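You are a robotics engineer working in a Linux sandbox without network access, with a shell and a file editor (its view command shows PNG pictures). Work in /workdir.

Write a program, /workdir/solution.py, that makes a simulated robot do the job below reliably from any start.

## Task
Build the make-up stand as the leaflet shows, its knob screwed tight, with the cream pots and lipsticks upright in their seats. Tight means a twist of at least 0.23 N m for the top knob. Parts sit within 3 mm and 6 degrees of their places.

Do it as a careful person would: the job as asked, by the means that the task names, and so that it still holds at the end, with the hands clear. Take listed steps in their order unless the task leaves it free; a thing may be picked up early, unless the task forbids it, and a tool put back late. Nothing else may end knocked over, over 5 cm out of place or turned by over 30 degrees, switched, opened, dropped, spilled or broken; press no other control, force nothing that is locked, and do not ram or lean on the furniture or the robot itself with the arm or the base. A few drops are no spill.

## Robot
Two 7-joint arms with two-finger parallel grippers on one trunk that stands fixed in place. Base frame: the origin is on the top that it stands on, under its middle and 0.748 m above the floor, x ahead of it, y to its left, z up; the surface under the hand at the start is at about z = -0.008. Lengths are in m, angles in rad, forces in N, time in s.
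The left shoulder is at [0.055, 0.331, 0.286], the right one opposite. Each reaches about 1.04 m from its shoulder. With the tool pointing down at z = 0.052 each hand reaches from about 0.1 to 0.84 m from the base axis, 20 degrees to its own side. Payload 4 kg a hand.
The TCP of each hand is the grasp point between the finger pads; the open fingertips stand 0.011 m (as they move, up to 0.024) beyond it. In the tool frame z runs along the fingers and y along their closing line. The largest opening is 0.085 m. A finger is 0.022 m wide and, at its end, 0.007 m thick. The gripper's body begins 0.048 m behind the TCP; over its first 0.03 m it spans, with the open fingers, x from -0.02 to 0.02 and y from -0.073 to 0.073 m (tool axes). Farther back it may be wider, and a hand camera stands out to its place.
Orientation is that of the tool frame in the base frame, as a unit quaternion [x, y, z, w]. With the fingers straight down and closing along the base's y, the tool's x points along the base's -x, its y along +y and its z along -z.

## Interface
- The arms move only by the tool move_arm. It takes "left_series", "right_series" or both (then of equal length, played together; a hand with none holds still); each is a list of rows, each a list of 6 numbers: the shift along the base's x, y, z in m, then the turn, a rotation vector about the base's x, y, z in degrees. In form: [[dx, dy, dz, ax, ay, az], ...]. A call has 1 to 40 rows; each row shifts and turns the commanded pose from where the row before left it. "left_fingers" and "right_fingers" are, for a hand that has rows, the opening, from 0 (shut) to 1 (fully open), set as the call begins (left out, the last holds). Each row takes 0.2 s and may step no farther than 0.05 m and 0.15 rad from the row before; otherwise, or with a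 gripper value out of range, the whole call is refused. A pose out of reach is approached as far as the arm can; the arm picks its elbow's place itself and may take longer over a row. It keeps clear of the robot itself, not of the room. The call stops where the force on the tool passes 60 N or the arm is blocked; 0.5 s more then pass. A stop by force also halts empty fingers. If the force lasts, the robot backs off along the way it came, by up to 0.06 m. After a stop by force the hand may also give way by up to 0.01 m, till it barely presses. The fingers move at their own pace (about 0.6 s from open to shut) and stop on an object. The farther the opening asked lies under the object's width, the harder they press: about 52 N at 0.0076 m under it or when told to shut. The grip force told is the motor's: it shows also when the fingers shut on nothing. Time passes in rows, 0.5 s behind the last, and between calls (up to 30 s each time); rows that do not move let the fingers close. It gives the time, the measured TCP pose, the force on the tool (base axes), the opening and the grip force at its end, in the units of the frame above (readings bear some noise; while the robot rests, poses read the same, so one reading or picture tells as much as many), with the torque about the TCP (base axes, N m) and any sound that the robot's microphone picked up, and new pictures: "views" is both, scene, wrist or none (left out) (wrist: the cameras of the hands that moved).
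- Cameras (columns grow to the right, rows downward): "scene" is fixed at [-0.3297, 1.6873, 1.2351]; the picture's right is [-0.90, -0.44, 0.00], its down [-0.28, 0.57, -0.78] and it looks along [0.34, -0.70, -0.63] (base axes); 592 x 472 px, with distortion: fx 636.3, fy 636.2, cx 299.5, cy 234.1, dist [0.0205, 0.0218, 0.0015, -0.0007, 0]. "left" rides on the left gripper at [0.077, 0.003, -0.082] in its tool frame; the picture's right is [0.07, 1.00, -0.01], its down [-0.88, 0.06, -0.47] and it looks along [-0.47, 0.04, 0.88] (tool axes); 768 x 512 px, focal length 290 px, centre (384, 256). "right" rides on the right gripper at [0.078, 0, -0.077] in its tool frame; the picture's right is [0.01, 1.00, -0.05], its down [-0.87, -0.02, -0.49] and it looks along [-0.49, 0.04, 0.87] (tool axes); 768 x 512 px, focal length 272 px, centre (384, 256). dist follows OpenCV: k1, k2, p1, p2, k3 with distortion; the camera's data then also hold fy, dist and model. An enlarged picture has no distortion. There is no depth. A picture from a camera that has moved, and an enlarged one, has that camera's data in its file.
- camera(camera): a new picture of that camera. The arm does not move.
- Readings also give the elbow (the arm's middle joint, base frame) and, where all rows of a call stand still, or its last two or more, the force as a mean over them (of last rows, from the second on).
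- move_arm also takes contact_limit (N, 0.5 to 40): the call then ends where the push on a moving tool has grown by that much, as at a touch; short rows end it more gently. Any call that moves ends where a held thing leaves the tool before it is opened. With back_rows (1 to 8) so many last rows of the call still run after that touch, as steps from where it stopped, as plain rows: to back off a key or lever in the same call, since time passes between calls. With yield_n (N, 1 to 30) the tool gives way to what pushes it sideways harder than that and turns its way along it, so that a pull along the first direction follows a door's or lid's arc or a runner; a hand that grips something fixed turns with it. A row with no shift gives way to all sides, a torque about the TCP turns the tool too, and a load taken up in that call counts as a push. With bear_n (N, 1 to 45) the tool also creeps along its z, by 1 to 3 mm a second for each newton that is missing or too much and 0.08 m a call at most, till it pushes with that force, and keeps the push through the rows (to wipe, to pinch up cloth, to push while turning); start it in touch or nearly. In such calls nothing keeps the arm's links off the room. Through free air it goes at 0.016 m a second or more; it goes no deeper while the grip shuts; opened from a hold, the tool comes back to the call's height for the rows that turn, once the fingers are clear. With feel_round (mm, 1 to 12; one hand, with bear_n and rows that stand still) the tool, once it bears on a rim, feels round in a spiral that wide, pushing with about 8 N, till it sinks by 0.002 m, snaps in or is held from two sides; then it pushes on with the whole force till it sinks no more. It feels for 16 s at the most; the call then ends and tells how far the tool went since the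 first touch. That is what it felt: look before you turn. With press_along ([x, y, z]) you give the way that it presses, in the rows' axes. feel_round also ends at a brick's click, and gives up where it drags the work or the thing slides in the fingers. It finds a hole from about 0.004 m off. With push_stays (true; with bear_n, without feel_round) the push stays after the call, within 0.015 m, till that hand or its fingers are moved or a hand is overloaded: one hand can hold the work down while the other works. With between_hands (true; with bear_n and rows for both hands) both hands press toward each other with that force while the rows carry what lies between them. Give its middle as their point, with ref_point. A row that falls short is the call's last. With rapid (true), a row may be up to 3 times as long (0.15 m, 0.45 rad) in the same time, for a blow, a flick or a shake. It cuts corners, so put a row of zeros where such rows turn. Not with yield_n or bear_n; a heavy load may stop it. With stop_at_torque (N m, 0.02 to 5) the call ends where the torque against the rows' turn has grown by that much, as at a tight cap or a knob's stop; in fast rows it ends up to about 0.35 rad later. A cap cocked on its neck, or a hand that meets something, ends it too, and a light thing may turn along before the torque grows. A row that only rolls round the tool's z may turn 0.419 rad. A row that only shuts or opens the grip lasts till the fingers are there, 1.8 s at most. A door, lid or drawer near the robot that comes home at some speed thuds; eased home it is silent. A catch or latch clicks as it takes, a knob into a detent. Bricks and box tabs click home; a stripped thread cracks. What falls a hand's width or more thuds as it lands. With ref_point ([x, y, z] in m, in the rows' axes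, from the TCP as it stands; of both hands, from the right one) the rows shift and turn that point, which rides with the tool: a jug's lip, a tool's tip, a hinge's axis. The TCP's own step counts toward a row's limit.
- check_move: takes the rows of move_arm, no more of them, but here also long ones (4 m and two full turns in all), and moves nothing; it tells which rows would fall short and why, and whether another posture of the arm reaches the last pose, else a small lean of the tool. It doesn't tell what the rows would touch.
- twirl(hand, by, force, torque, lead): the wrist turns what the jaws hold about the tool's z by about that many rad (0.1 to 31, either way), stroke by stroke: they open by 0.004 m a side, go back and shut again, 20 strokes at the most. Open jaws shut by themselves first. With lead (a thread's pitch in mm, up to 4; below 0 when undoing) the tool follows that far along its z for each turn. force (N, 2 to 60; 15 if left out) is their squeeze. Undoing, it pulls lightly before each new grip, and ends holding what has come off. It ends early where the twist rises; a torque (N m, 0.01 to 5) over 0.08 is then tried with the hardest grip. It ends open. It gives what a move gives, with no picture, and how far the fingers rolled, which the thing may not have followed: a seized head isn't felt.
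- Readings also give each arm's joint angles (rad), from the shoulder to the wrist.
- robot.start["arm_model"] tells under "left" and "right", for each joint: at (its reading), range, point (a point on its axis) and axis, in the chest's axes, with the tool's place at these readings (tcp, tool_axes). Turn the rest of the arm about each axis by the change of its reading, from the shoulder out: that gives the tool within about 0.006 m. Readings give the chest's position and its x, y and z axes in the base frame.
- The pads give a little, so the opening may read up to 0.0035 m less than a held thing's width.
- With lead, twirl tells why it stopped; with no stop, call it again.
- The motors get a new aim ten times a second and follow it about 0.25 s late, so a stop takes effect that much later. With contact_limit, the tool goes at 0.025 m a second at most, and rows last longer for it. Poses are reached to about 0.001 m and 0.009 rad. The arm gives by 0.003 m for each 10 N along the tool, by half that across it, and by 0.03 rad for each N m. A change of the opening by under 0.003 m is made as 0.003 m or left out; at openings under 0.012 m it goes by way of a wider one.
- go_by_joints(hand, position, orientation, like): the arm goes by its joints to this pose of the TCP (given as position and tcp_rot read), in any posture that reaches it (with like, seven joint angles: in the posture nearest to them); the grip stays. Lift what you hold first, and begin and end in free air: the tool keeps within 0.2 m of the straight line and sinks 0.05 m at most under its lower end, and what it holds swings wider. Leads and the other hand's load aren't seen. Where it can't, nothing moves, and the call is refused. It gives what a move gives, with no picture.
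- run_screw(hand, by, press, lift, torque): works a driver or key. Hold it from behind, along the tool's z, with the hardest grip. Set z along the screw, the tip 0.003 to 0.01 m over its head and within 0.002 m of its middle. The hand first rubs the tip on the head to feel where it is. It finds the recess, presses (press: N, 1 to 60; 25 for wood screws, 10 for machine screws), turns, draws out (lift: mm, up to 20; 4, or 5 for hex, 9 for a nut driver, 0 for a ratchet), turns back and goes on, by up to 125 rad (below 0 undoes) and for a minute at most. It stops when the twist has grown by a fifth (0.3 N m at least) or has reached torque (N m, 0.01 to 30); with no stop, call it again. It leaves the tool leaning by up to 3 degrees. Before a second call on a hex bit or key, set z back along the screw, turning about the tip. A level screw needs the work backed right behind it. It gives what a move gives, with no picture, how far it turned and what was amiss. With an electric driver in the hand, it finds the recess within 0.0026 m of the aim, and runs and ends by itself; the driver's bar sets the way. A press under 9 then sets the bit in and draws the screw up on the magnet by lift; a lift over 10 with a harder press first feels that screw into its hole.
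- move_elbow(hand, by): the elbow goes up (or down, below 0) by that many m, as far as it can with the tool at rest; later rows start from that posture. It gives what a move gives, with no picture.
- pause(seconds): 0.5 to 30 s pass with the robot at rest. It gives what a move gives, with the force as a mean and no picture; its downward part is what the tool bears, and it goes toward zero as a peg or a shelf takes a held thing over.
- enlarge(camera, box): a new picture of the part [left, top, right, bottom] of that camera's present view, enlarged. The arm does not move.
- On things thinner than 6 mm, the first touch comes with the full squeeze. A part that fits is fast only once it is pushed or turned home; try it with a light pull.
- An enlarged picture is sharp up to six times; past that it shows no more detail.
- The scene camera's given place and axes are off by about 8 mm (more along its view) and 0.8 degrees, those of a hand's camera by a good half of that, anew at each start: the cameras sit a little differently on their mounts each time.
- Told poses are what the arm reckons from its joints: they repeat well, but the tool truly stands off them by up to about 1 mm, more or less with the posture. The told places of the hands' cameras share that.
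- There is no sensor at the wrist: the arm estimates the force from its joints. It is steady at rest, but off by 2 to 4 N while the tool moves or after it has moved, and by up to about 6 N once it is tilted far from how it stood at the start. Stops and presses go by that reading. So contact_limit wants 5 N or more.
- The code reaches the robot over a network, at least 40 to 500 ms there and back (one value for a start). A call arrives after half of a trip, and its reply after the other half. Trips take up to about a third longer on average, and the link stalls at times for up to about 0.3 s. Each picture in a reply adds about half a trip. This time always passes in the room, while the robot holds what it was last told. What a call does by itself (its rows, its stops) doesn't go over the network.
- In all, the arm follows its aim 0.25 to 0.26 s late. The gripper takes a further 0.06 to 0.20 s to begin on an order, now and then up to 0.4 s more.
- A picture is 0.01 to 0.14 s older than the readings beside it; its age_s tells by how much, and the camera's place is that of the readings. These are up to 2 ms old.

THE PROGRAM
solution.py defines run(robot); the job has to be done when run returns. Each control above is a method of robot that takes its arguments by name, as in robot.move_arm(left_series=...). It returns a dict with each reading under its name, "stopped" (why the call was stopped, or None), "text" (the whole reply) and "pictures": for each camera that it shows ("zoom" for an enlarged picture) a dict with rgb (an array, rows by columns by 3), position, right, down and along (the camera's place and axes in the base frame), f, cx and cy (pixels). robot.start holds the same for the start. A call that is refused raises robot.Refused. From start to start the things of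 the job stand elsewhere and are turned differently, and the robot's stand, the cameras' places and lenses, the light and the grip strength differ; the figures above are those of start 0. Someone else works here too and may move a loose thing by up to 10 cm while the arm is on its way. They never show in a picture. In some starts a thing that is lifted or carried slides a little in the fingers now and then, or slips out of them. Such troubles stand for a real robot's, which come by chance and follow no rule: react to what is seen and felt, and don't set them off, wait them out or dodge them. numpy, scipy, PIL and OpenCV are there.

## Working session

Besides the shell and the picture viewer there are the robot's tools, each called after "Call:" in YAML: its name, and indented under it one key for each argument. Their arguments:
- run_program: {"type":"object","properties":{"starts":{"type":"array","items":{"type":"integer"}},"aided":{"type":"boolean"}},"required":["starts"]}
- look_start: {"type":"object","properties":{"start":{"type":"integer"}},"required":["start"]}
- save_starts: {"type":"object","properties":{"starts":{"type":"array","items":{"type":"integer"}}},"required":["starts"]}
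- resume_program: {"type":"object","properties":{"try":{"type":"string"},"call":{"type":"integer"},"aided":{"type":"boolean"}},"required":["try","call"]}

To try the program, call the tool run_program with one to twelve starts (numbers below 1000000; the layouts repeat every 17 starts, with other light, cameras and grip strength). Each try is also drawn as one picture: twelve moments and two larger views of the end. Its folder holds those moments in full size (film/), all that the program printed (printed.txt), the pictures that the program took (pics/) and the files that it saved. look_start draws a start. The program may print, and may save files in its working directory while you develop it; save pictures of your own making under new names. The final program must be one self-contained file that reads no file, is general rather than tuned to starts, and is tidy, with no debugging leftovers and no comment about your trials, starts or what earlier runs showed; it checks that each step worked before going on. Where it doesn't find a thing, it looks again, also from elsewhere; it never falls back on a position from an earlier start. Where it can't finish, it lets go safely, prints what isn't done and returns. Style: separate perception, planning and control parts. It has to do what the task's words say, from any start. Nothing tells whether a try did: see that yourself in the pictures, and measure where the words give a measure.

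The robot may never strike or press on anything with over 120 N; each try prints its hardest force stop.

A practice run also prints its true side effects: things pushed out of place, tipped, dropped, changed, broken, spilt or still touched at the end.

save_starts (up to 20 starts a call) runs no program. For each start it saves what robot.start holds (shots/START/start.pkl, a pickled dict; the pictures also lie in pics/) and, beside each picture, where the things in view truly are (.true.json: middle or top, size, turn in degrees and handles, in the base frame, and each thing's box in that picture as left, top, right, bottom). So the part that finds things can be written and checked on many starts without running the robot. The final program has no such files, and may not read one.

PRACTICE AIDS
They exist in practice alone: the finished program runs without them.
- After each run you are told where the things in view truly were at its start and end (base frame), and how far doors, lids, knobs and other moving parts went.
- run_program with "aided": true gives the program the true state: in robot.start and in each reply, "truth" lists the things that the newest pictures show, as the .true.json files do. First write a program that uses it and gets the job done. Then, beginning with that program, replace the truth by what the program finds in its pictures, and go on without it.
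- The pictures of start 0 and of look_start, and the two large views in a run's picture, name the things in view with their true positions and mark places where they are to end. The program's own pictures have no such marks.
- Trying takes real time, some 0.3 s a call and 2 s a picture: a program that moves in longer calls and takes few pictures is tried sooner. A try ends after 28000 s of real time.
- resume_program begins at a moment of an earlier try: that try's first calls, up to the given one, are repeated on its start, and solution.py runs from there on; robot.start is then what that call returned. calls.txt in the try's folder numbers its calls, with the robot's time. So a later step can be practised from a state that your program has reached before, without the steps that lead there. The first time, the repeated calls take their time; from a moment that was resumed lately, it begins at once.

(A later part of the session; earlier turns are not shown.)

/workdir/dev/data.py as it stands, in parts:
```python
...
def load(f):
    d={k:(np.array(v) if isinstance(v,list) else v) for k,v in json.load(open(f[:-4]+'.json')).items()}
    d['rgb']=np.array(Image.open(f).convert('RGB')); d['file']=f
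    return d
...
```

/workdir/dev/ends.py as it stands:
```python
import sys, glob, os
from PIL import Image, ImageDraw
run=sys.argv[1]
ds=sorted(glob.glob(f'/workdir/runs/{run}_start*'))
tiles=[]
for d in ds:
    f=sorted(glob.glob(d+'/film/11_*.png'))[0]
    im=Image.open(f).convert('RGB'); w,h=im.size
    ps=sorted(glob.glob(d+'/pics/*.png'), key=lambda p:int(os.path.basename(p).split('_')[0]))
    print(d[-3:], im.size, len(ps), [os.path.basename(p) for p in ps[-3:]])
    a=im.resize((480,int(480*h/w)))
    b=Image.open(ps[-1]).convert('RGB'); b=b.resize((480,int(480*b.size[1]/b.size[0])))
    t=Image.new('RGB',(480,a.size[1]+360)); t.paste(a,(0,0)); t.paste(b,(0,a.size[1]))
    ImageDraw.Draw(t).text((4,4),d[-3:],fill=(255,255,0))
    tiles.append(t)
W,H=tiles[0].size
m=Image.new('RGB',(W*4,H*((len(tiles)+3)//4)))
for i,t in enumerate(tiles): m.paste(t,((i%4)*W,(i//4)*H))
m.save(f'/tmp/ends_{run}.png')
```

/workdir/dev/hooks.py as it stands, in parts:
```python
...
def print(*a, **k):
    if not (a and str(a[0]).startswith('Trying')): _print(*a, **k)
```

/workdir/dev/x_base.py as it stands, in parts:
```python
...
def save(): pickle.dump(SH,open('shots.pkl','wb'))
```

View /tmp/ends_062.png

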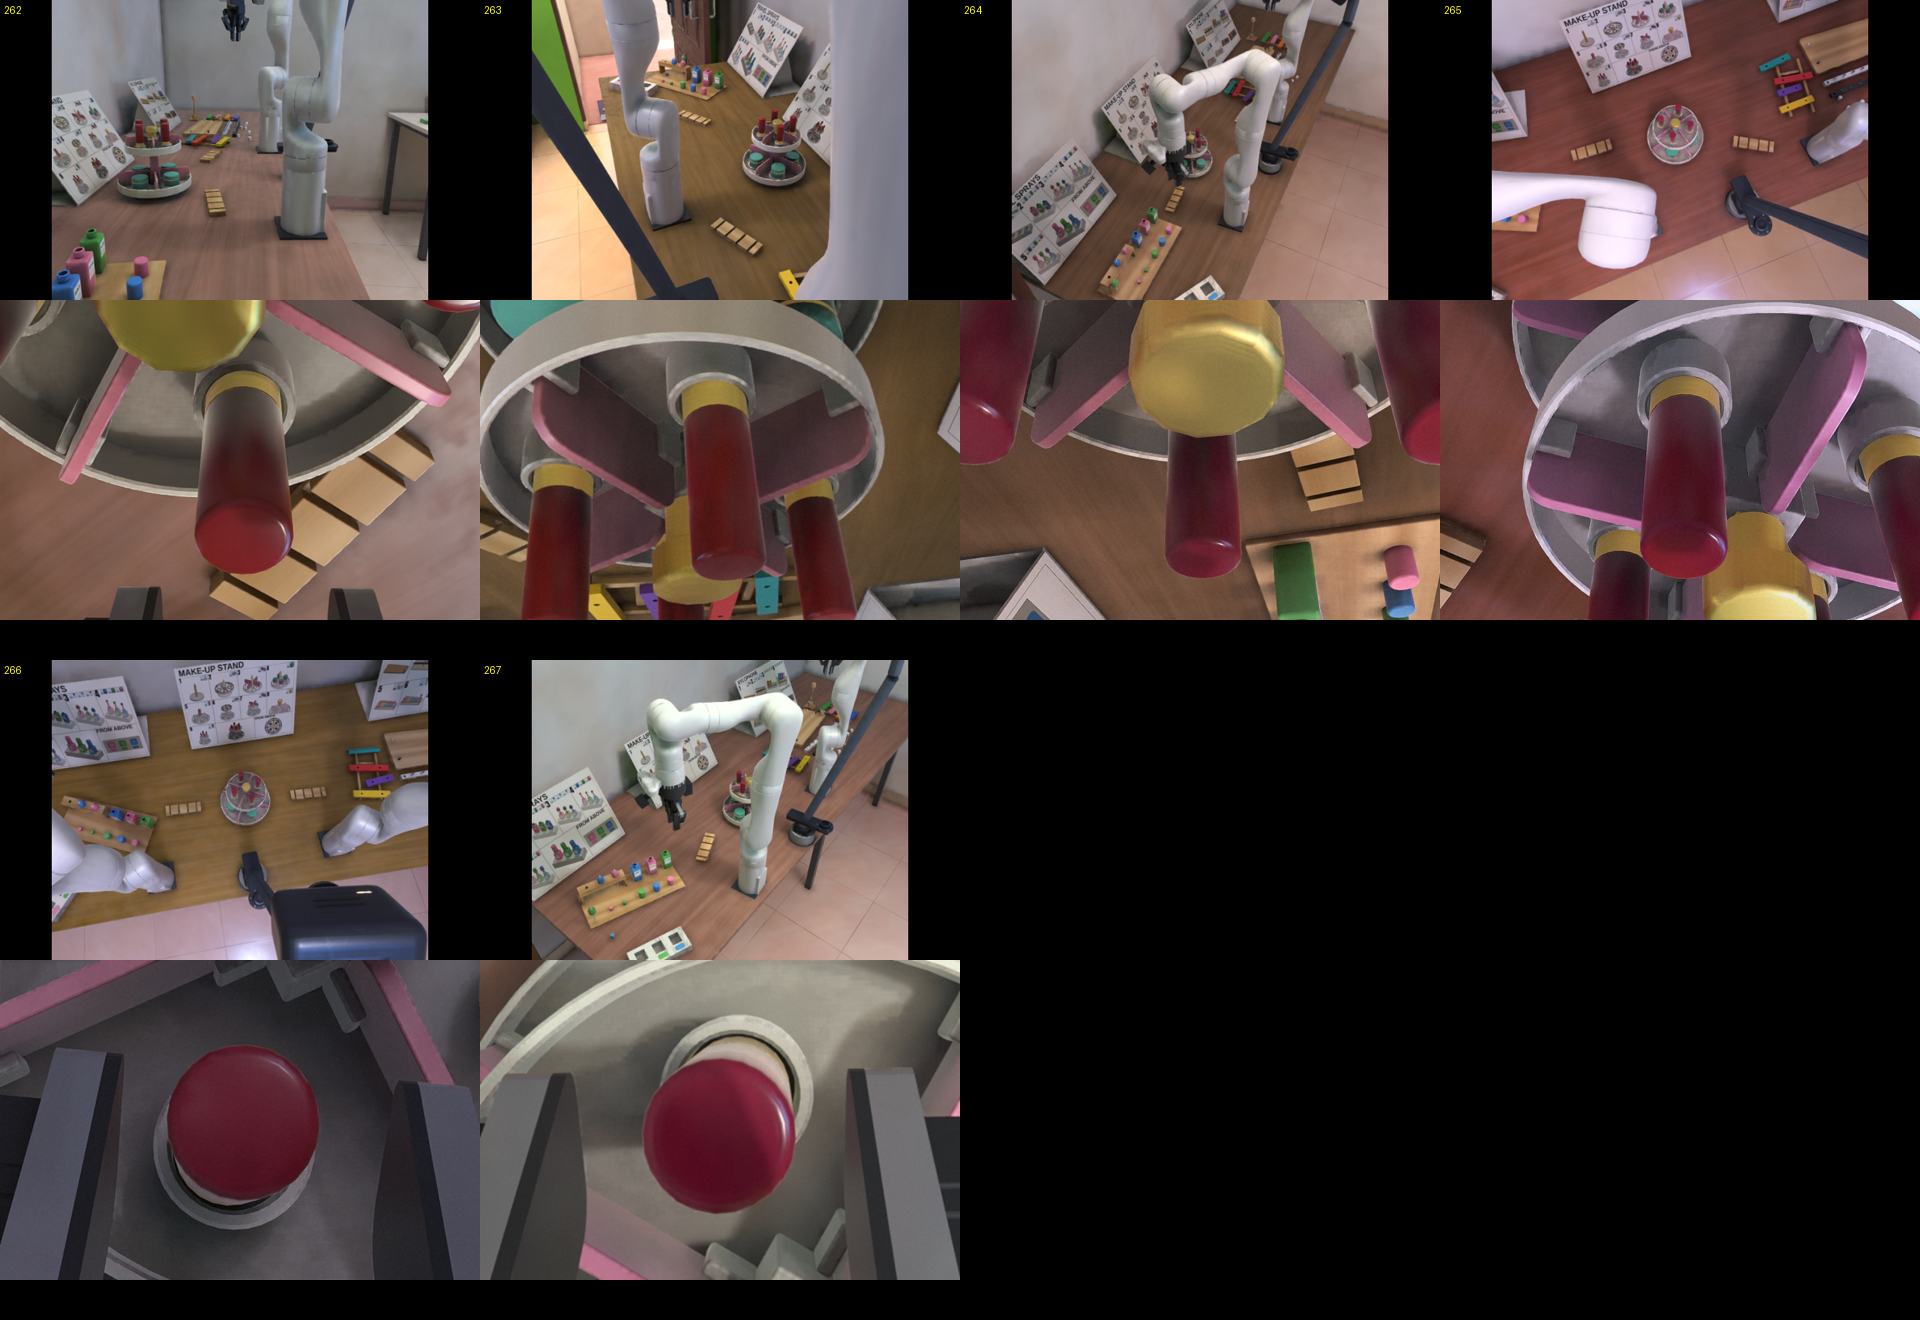

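Call:
run_program:
  starts: [268,269,270,271,272]

```text
start 268: the program ran to its end; ended at 1167 s after 799 calls; force stops 0; side effects: none; picture: runs/063_start268/film.png
truly, at the start (base frame, m): stand foot middle [0.358, -0.029, 0.082], turned 15.0 degrees; large tier middle [0.456, 0.356, 0.009], turned -83.0 degrees; small tier middle [0.387, -0.25, 0.009], turned -74.0 degrees; square sleeve middle [0.501, -0.096, 0.033], turned 119.0 degrees; long divider middle [0.211, 0.426, 0.02], turned -5.0 degrees; long divider middle [0.207, 0.388, 0.02], turned -5.0 degrees; long divider middle [0.204, 0.349, 0.02], turned -5.0 degrees; long divider middle [0.201, 0.311, 0.02], turned -5.0 degrees; short divider middle [0.211, -0.116, 0.016], turned 6.0 degrees; short divider middle [0.215, -0.154, 0.016], turned 6.0 degrees; short divider middle [0.216, -0.194, 0.016], turned 6.0 degrees; short divider middle [0.223, -0.231, 0.016], turned 6.0 degrees; cream pot middle [0.321, 0.175, 0.013], turned 58.0 degrees; lipstick middle [0.201, 0.023, 0.031], turned -28.0 degrees; cream pot middle [0.218, 0.231, 0.013], turned 106.0 degrees; lipstick middle [0.212, 0.065, 0.031], turned -76.0 degrees
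truly, at the end (base frame, m): large tier middle [0.362, -0.031, 0.028], turned 103.0 degrees; small tier middle [0.363, -0.031, 0.141], turned -77.0 degrees; square sleeve middle [0.362, -0.031, 0.084], turned -167.0 degrees; long divider middle [0.349, 0.026, 0.039], turned 103.0 degrees; long divider middle [0.375, -0.09, 0.039], turned -77.0 degrees; long divider middle [0.421, -0.018, 0.039], turned 13.0 degrees; long divider middle [0.304, -0.044, 0.039], turned -167.0 degrees; short divider middle [0.318, -0.041, 0.147], turned 12.0 degrees; short divider middle [0.408, -0.021, 0.147], turned 13.0 degrees; short divider middle [0.373, -0.076, 0.147], turned -77.0 degrees; short divider middle [0.353, 0.013, 0.147], turned 103.0 degrees; lipstick middle [0.32, -0.005, 0.168], turned 17.0 degrees; cream pot middle [0.328, -0.084, 0.037], turned -1.0 degrees; lipstick middle [0.39, 0.011, 0.168], turned -81.0 degrees; cream pot middle [0.309, 0.003, 0.037], turned -179.0 degrees; lipstick middle [0.335, -0.074, 0.168], turned -56.0 degrees

start 269: the program ran to its end; ended at 1474 s after 821 calls; force stops 0; side effects: none; picture: runs/063_start269/film.png
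truly, at the start (base frame, m): stand foot middle [0.256, -0.138, 0.075], turned 168.0 degrees; large tier middle [0.497, -0.494, 0.012], turned -97.0 degrees; small tier middle [0.481, 0.148, 0.012], turned -175.0 degrees; square sleeve middle [0.223, -0.256, 0.033], turned -137.0 degrees; long divider middle [0.213, 0.204, 0.022], turned 33.0 degrees; long divider middle [0.224, 0.172, 0.022], turned 32.0 degrees; long divider middle [0.249, 0.148, 0.022], turned 33.0 degrees; long divider middle [0.268, 0.121, 0.022], turned 33.0 degrees; short divider middle [0.303, -0.357, 0.019], turned 12.0 degrees; short divider middle [0.31, -0.389, 0.019], turned 12.0 degrees; short divider middle [0.316, -0.422, 0.019], turned 12.0 degrees; short divider middle [0.323, -0.454, 0.019], turned 12.0 degrees; cream pot middle [0.386, -0.181, 0.016], turned 66.0 degrees; lipstick middle [0.458, -0.274, 0.032], turned 11.0 degrees; cream pot middle [0.172, -0.402, 0.016], turned -89.0 degrees; lipstick middle [0.091, -0.186, 0.032], turned -150.0 degrees
truly, at the end (base frame, m): large tier middle [0.254, -0.137, 0.029], turned -15.0 degrees; small tier middle [0.254, -0.137, 0.126], turned 165.0 degrees; square sleeve middle [0.254, -0.137, 0.077], turned -105.0 degrees; long divider middle [0.304, -0.15, 0.038], turned 165.0 degrees; long divider middle [0.205, -0.124, 0.038], turned 165.0 degrees; long divider middle [0.267, -0.088, 0.038], turned -105.0 degrees; long divider middle [0.241, -0.187, 0.038], turned -105.0 degrees; short divider middle [0.264, -0.099, 0.131], turned 75.0 degrees; short divider middle [0.217, -0.128, 0.131], turned -15.0 degrees; short divider middle [0.245, -0.175, 0.131], turned 75.0 degrees; short divider middle [0.293, -0.148, 0.131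], turned -15.0 degrees; cream pot middle [0.207, -0.164, 0.036], turned 94.0 degrees; lipstick middle [0.277, -0.175, 0.149], turned 18.0 degrees; cream pot middle [0.281, -0.183, 0.036], turned -63.0 degrees; lipstick middle [0.233, -0.1, 0.149], turned -127.0 degrees; cream pot middle [0.227, -0.09, 0.036], turned -50.0 degrees
Trying again: the small tier slipped out of the fingers.

start 270: the program ran to its end; ended at 1578 s after 947 calls; force stops 0; side effects: none; picture: runs/063_start270/film.png
truly, at the start (base frame, m): stand foot middle [0.306, -0.056, 0.071], turned -100.0 degrees; large tier middle [0.522, 0.184, 0.007], turned -106.0 degrees; small tier middle [0.389, -0.406, 0.007], turned -132.0 degrees; square sleeve middle [0.397, -0.278, 0.028], turned 171.0 degrees; long divider middle [0.207, -0.278, 0.017], turned -165.0 degrees; long divider middle [0.198, -0.245, 0.017], turned -165.0 degrees; long divider middle [0.368, 0.252, 0.017], turned -13.0 degrees; long divider middle [0.34, 0.154, 0.017], turned -12.0 degrees; short divider middle [0.355, 0.221, 0.013], turned 168.0 degrees; short divider middle [0.216, -0.311, 0.013], turned -165.0 degrees; short divider middle [0.337, 0.19, 0.013], turned -12.0 degrees; cream pot middle [0.231, 0.159, 0.011], turned -24.0 degrees; lipstick middle [0.132, -0.182, 0.027], turned 107.0 degrees; cream pot middle [0.107, 0.123, 0.011], turned 172.0 degrees; lipstick middle [0.266, -0.387, 0.027], turned -8.0 degrees; cream pot middle [0.244, 0.053, 0.011], turned 114.0 degrees
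truly, at the end (base frame, m): large tier middle [0.304, -0.047, 0.024], turned 167.0 degrees; small tier middle [0.304, -0.047, 0.123], turned -103.0 degrees; square sleeve middle [0.305, -0.047, 0.073], turned 166.0 degrees; long divider middle [0.293, -0.097, 0.033], turned 77.0 degrees; long divider middle [0.253, -0.035, 0.033], turned 167.0 degrees; long divider middle [0.355, -0.058, 0.033], turned -13.0 degrees; short divider middle [0.344, -0.056, 0.129], turned -13.0 degrees; short divider middle [0.295, -0.085, 0.129], turned 77.0 degrees; short divider middle [0.265, -0.037, 0.129], turned -13.0 degrees; cream pot middle [0.334, -0.092, 0.031], turned -66.0 degrees; lipstick middle [0.267, -0.07, 0.146], turned 122.0 degrees; cream pot middle [0.276, -0.001, 0.031], turned 6.0 degrees; lipstick middle [0.328, -0.085, 0.146], turned -9.0 degrees; cream pot middle [0.35, -0.018, 0.031], turned -158.0 degrees; cream pot middle [0.258, -0.076, 0.031], turned -85.0 degrees; lipstick middle [0.342, -0.023, 0.146], turned 102.0 degrees
Trying again: the long divider slipped out of the fingers.
Trying again: the pot is no longer where it was.
Trying again: the short divider slipped out of the fingers.

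start 271: the program ran to its end; ended at 1469 s after 1004 calls; force stops 0; side effects: none; picture: runs/063_start271/film.png
truly, at the start (base frame, m): stand foot middle [0.333, 0.455, 0.075], turned 88.0 degrees; large tier middle [0.508, 0.11, 0.008], turned -89.0 degrees; small tier middle [0.56, 0.718, 0.008], turned -81.0 degrees; square sleeve middle [0.462, 0.368, 0.03], turned -148.0 degrees; long divider middle [0.382, 0.784, 0.019], turned -35.0 degrees; long divider middle [0.362, 0.755, 0.019], turned -35.0 degrees; long divider middle [0.301, 0.168, 0.019], turned 172.0 degrees; long divider middle [0.305, 0.238, 0.019], turned 172.0 degrees; short divider middle [0.3, 0.203, 0.015], turned -8.0 degrees; short divider middle [0.298, 0.274, 0.015], turned 173.0 degrees; short divider middle [0.322, 0.698, 0.015], turned -35.0 degrees; short divider middle [0.331, 0.734, 0.015], turned 146.0 degrees; cream pot middle [0.479, 0.533, 0.012], turned 26.0 degrees; lipstick middle [0.447, 0.476, 0.028], turned 54.0 degrees; cream pot middle [0.185, 0.557, 0.012], turned -136.0 degrees; lipstick middle [0.088, 0.186, 0.028], turned 11.0 degrees
truly, at the end (base frame, m): large tier middle [0.337, 0.456, 0.025], turned 174.0 degrees; small tier middle [0.337, 0.455, 0.128], turned -96.0 degrees; square sleeve middle [0.337, 0.455, 0.077], turned -96.0 degrees; long divider middle [0.343, 0.509, 0.035], turned 84.0 degrees; long divider middle [0.332, 0.403, 0.035], turned -96.0 degrees; long divider middle [0.284, 0.461, 0.035], turned -6.0 degrees; long divider middle [0.391, 0.451, 0.035], turned 174.0 degrees; short divider middle [0.379, 0.451, 0.134], turned -6.0 degrees; short divider middle [0.333, 0.414, 0.134], turned 84.0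 degrees; short divider middle [0.342, 0.497, 0.134], turned -96.0 degrees; short divider middle [0.297, 0.46, 0.134], turned 174.0 degrees; cream pot middle [0.373, 0.412, 0.033], turned -45.0 degrees; lipstick middle [0.308, 0.491, 0.153], turned 27.0 degrees; cream pot middle [0.382, 0.493, 0.033], turned -157.0 degrees; lipstick middle [0.372, 0.484, 0.153], turned 73.0 degrees; cream pot middle [0.293, 0.421, 0.033], turned -180.0 degrees
Trying again: a large tier is no longer where it was.
Trying again: the long divider slipped out of the fingers.
Trying again: the long divider needs another grip than it seemed to.
Trying again: the sleeve slipped out of the fingers.
Trying again: a lipstick is no longer where it was.
Trying again: the large tier is not where it was.
Trying again: the short divider slipped out of the fingers.

start 272: the program ran to its end; ended at 1261 s after 845 calls; force stops 0; side effects: none; picture: runs/063_start272/film.png
truly, at the start (base frame, m): stand foot middle [0.258, 0.445, 0.075], turned 0.0 degrees; large tier middle [0.442, 0.755, 0.007], turned -90.0 degrees; small tier middle [0.427, 0.135, 0.007], turned -77.0 degrees; square sleeve middle [0.501, 0.382, 0.029], turned -155.0 degrees; long divider middle [0.217, 0.785, 0.018], turned 39.0 degrees; long divider middle [0.24, 0.757, 0.018], turned 39.0 degrees; long divider middle [0.262, 0.729, 0.018], turned 39.0 degrees; long divider middle [0.285, 0.701, 0.018], turned 39.0 degrees; short divider middle [0.214, 0.273, 0.014], turned 28.0 degrees; short divider middle [0.231, 0.241, 0.014], turned 28.0 degrees; short divider middle [0.247, 0.209, 0.014], turned 28.0 degrees; short divider middle [0.264, 0.177, 0.014], turned 28.0 degrees; cream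 pot middle [0.193, 0.078, 0.011], turned -130.0 degrees; lipstick middle [0.129, 0.453, 0.028], turned 154.0 degrees; cream pot middle [0.101, 0.532, 0.011], turned 108.0 degrees; lipstick middle [0.129, 0.273, 0.028], turned -145.0 degrees
truly, at the end (base frame, m): large tier middle [0.26, 0.445, 0.025], turned 0.0 degrees; small tier middle [0.261, 0.445, 0.13], turned -91.0 degrees; square sleeve middle [0.261, 0.446, 0.078], turned -1.0 degrees; long divider middle [0.205, 0.445, 0.035], turned 180.0 degrees; long divider middle [0.261, 0.501, 0.035], turned 90.0 degrees; long divider middle [0.261, 0.389, 0.035], turned -90.0 degrees; long divider middle [0.316, 0.444, 0.035], turned 0.0 degrees; short divider middle [0.26, 0.403, 0.136], turned 89.0 degrees; short divider middle [0.219, 0.446, 0.136], turned -1.0 degrees; short divider middle [0.262, 0.488, 0.136], turned 89.0 degrees; short divider middle [0.304, 0.444, 0.136], turned -1.0 degrees; cream pot middle [0.302, 0.403, 0.033], turned -180.0 degrees; lipstick middle [0.228, 0.48, 0.155], turned 149.0 degrees; cream pot middle [0.219, 0.404, 0.033], turned -65.0 degrees; lipstick middle [0.294, 0.412, 0.155], turned -172.0 degrees; cream pot middle [0.22, 0.487, 0.033], turned 27.0 degrees
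```

```bash
cd /workdir && ls runs/062_start267/film; ls runs/062_start267/pics | sort -n | sed -n 20,90p | tr '\n' ' '
```

```text
00_0s.png
01_43s.png
02_101s.png
03_151s.png
04_216s.png
05_302s.png
06_475s.png
07_652s.png
08_805s.png
09_945s.png
10_1165s.png
11_1342s.png
018_zoom.png 025_zoom.json 025_zoom.png 028_zoom.json 028_zoom.png 032_zoom.json 032_zoom.png 037_zoom.json 037_zoom.png 051_zoom.json 051_zoom.png 057_zoom.json 057_zoom.png 062_zoom.json 062_zoom.png 066_zoom.json 066_zoom.png 071_zoom.json 071_zoom.png 076_zoom.json 076_zoom.png 082_zoom.json 082_zoom.png 086_left.json 086_left.png 087_zoom.json 087_zoom.png 092_right.json 092_right.png 093_zoom.json 093_zoom.png 098_left.json 098_left.png 099_zoom.json 099_zoom.png 103_left.json 103_left.png 104_zoom.json 104_zoom.png 106_left.json 106_left.png 107_zoom.json 107_zoom.png 110_left.json 110_left.png 111_zoom.json 111_zoom.png 113_left.json 113_left.png 114_zoom.json 114_zoom.png 116_left.json 116_left.png 117_zoom.json 117_zoom.png 120_left.json 120_left.png 121_zoom.json 121_zoom.png 125_right.json 125_right.png 126_zoom.json 126_zoom.png 128_right.json 128_right.png 129_zoom.json 129_zoom.png 132_right.json 132_right.png 133_zoom.json 133_zoom.png 
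```

```bash
cd /workdir && python dev/ends.py 063; grep -l "Not done" runs/063_*/printed.txt; cmp solution.py runs/063_start272/solution.py && cmp solution.py runs/061_start256/solution.py && echo same
```

```text
268 (640, 400) 220 ['845_zoom.png', '849_zoom.png', '852_zoom.png']
269 (640, 400) 233 ['872_zoom.png', '876_zoom.png', '879_zoom.png']
270 (640, 400) 268 ['998_zoom.png', '1002_zoom.png', '1005_zoom.png']
271 (640, 400) 307 ['1053_zoom.png', '1057_zoom.png', '1060_zoom.png']
272 (640, 400) 239 ['892_zoom.png', '896_zoom.png', '899_zoom.png']
same
```

View /tmp/ends_063.png

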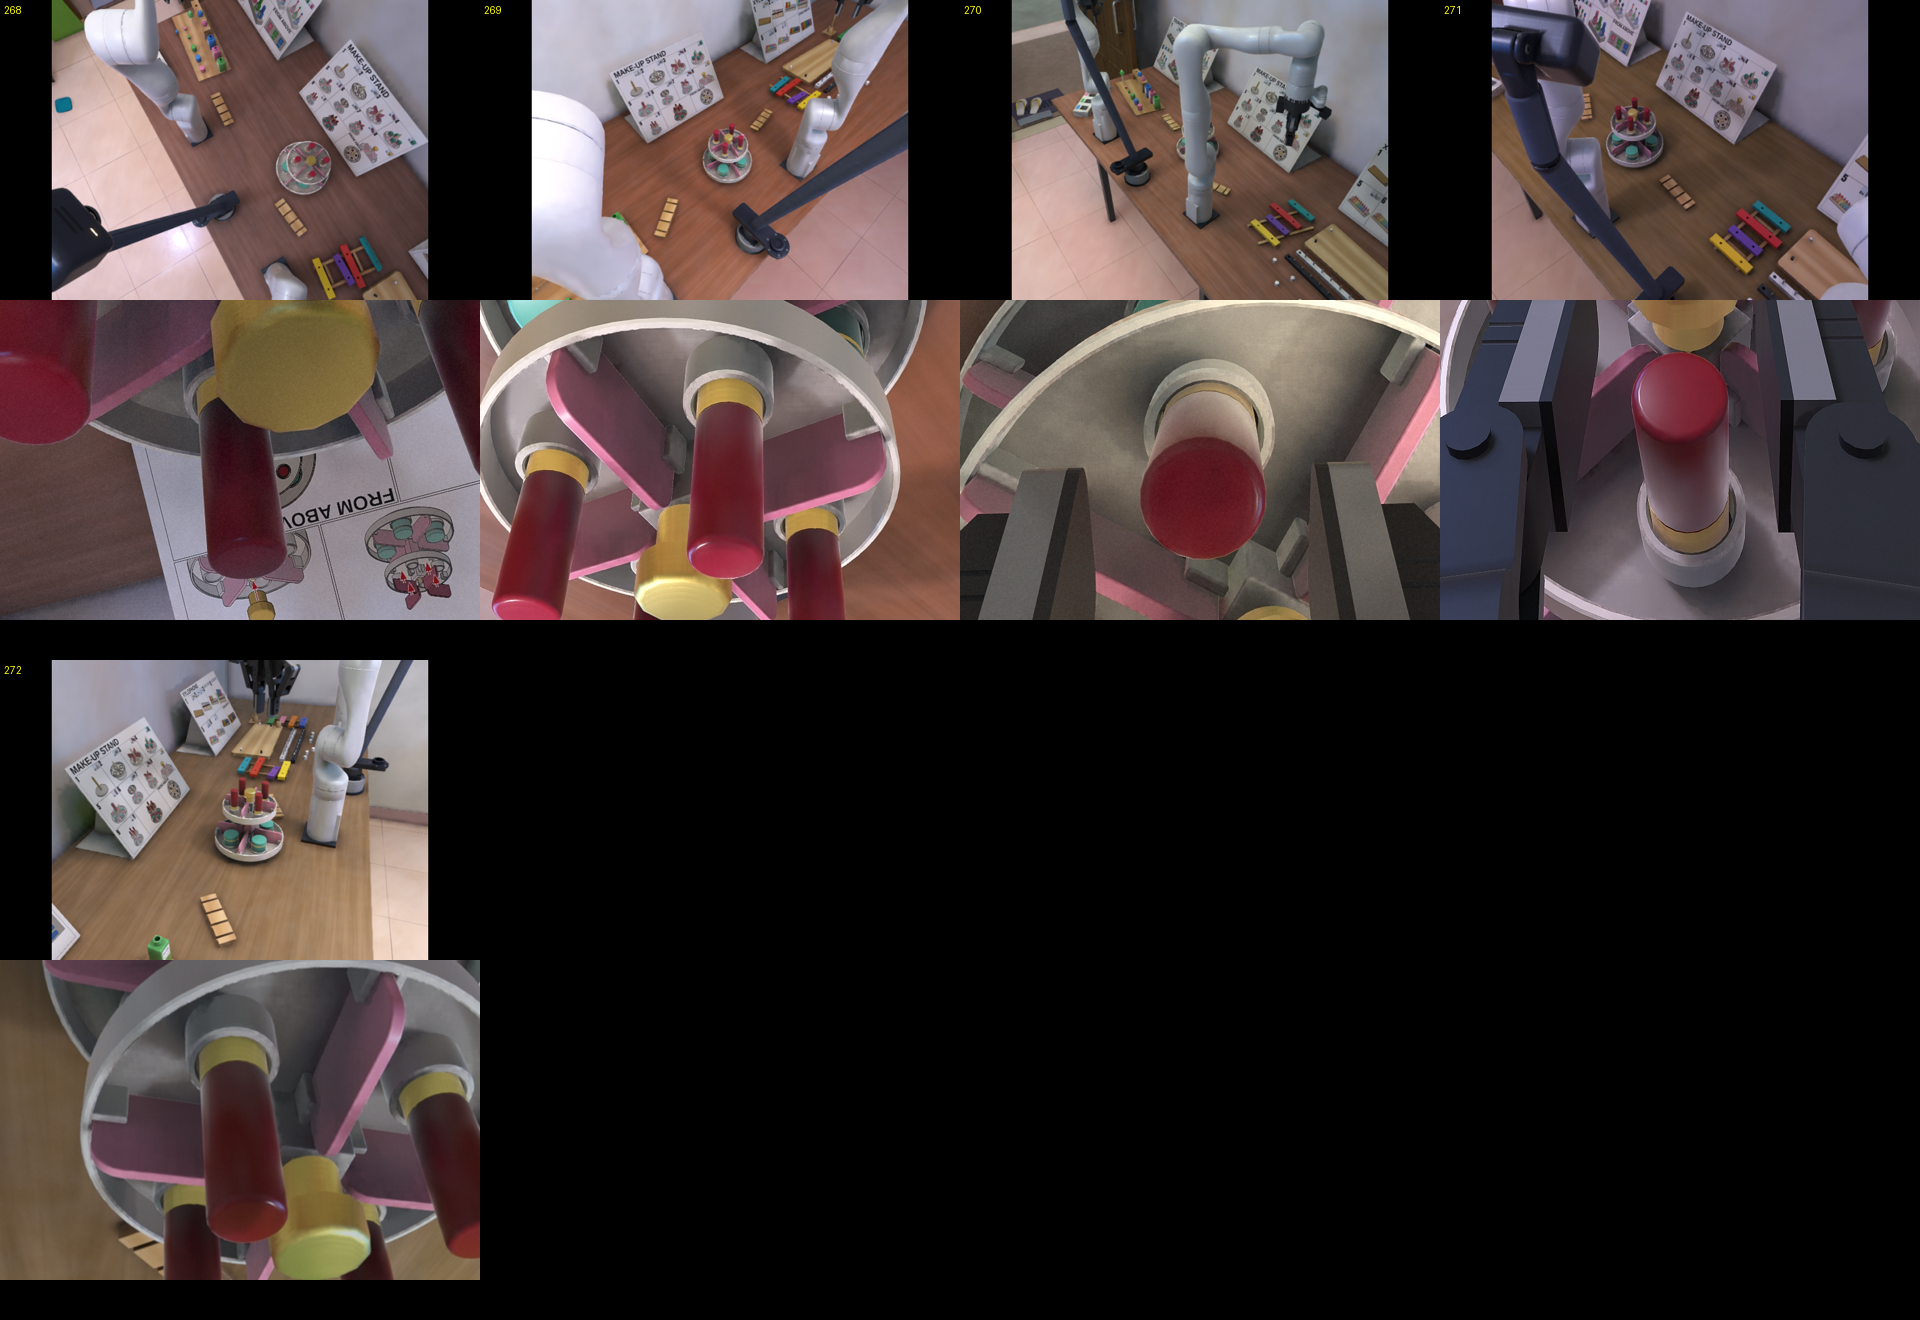

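View /workdir/runs/063_start270/film.png

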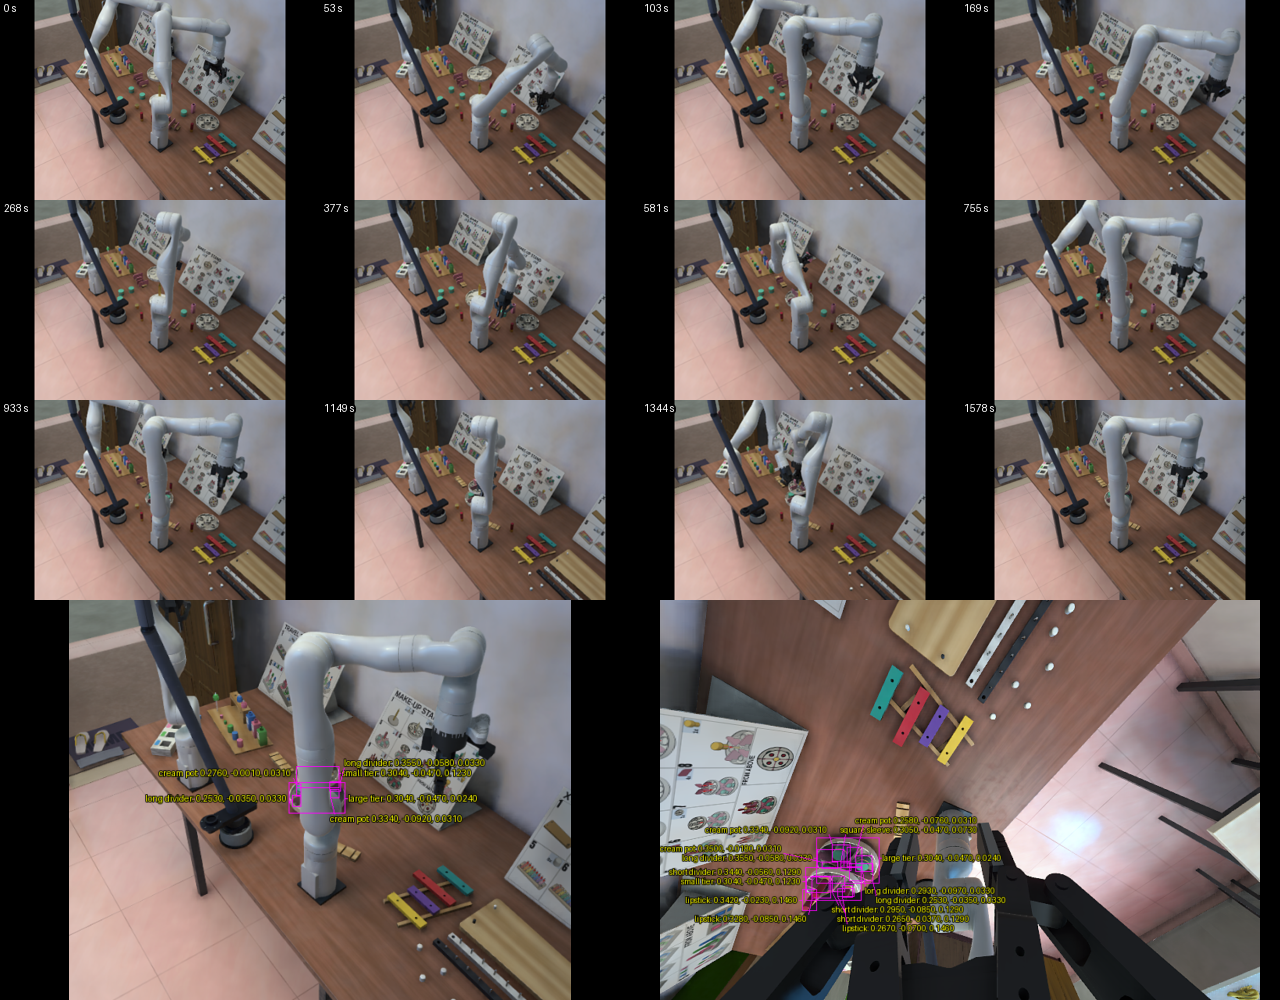

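```bash
cd /workdir && cat > dev/tmp2.py <<'E'
import glob, json, os, numpy as np
from PIL import Image, ImageDraw
def best(run, p, after, n=3):
    out=[]
    fs=sorted(glob.glob(f'/workdir/runs/{run}/pics/*.json'), key=lambda f:int(os.path.basename(f).split('_')[0]))
    for f in fs:
        k=int(os.path.basename(f).split('_')[0])
        if k<after: continue
        c=json.load(open(f)); d=np.array(p)-c['position']; z=d@np.array(c['along'])
        if z<.03: continue
        u=c['cx']+c['f']*(d@np.array(c['right']))/z; v=c['cy']+c['f']*(d@np.array(c['down']))/z
        w,h=Image.open(f[:-4]+'png').size
        if 60<u<w-60 and 60<v<h-60: out.append((k,f,u,v))
    return out
T=[]
for run,p,after in (('063_start270',(0.3156,0.004,0.045),700),('063_start270',(0.313,-0.009,0.138),850),('061_start257',(0.279,0.096,0.058),560),('061_start257',(0.206,0.060,0.058),560)):
    o=best(run,p,after); print(run,len(o),[x[0] for x in o][-12:])
    for k,f,u,v in [o[i] for i in np.linspace(0,len(o)-1,4).astype(int)]:
        im=Image.open(f[:-4]+'png').convert('RGB'); D=ImageDraw.Draw(im); D.ellipse((u-14,v-14,u+14,v+14),outline=(0,0,255),width=4)
        im=im.resize((420,280)); ImageDraw.Draw(im).text((4,4),f'{run} {k}',fill=(255,255,0)); T.append(im)
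m=Image.new('RGB',(420*4,280*4))
for i,t in enumerate(T): m.paste(t,(i%4*420,i//4*280))
m.save('/tmp/chk.png')
E
python dev/tmp2.py
```

```text
063_start270 32 [920, 932, 936, 939, 952, 953, 957, 975, 979, 982, 997, 998]
063_start270 16 [915, 916, 931, 932, 936, 939, 953, 974, 975, 979, 982, 998]
061_start257 36 [745, 795, 803, 805, 806, 810, 823, 834, 846, 856, 869, 893]
061_start257 47 [810, 823, 834, 846, 856, 867, 869, 873, 892, 893, 897, 900]
```

View /tmp/chk.png

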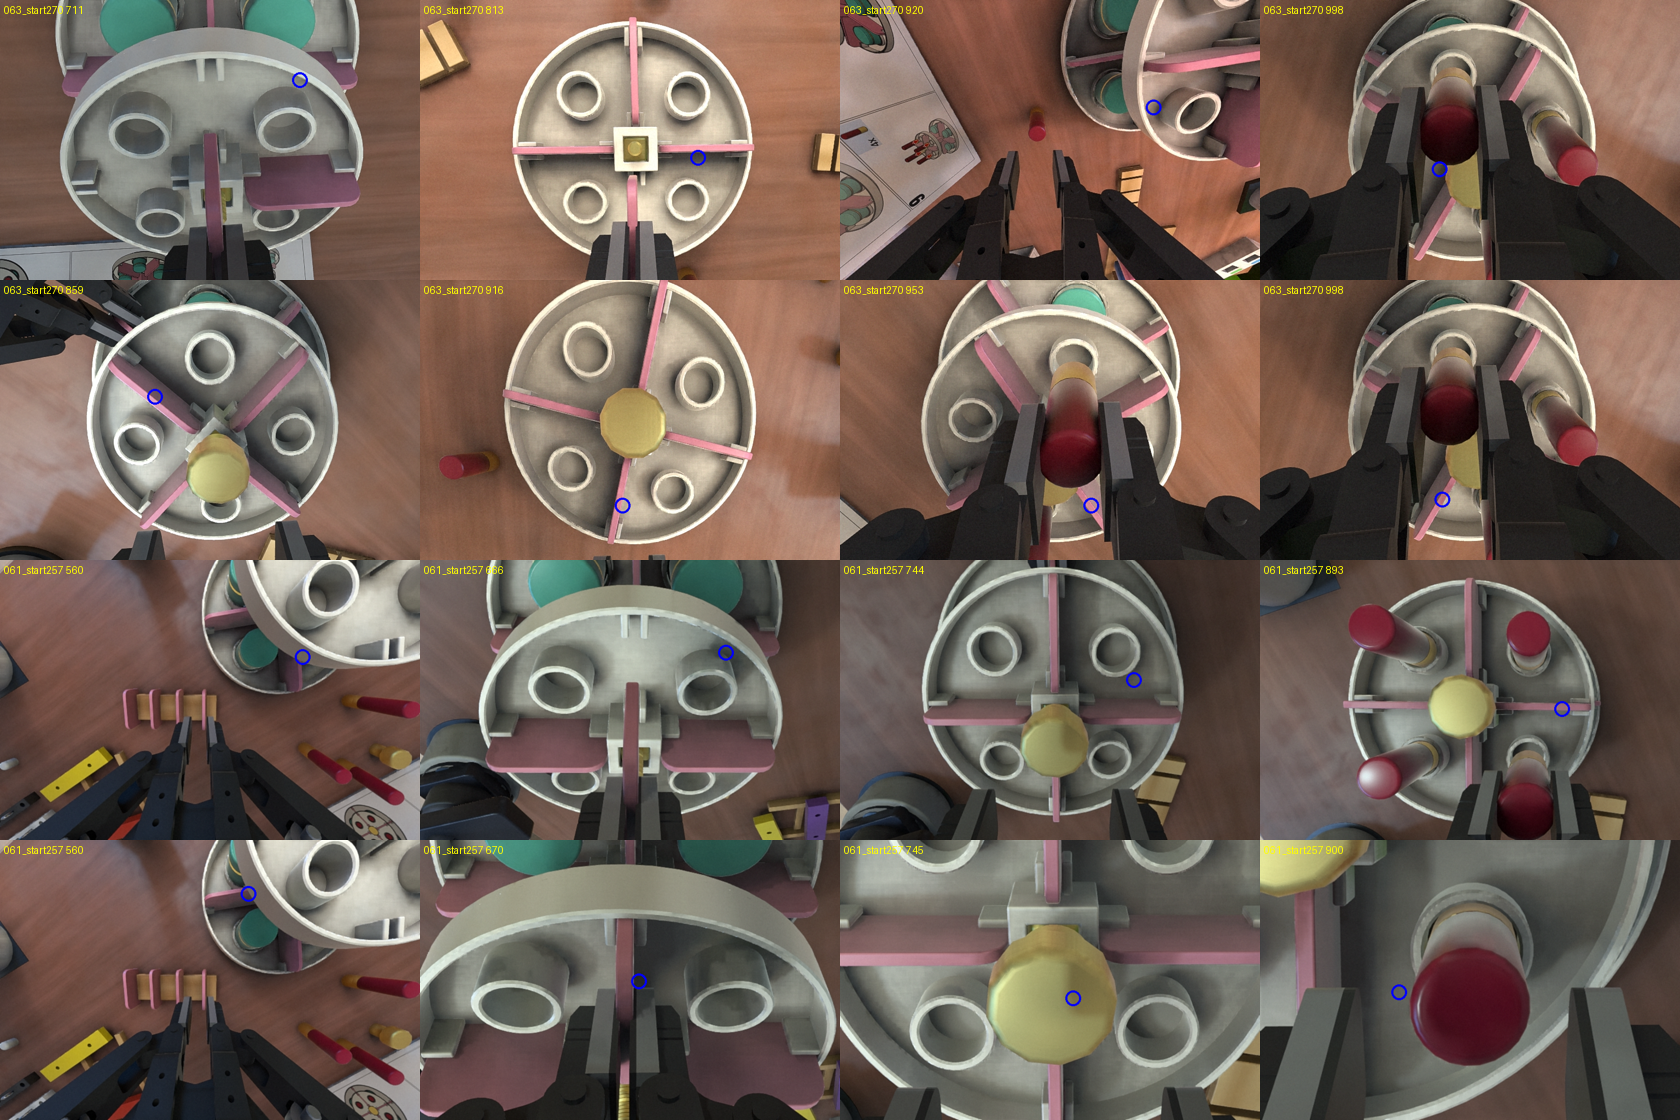

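```bash
cd /workdir && cmp solution.py runs/063_start272/solution.py && echo "same file"; echo slips $(cat runs/06[123]_*/printed.txt | grep -c slipped) in $(grep -l slipped runs/06[123]_*/printed.txt | wc -l) tries; echo "not where expected:" $(grep -l "where it was" runs/06[123]_*/printed.txt | wc -l); echo "not done:" $(grep -l "Not done" runs/06[123]_*/printed.txt | wc -l); grep -n -i "trial\|earlier run\|start [0-9]\|layout\|debug\|todo" solution.py
```

```text
same file
slips 15 in 9 tries
not where expected: 4
not done: 0
```

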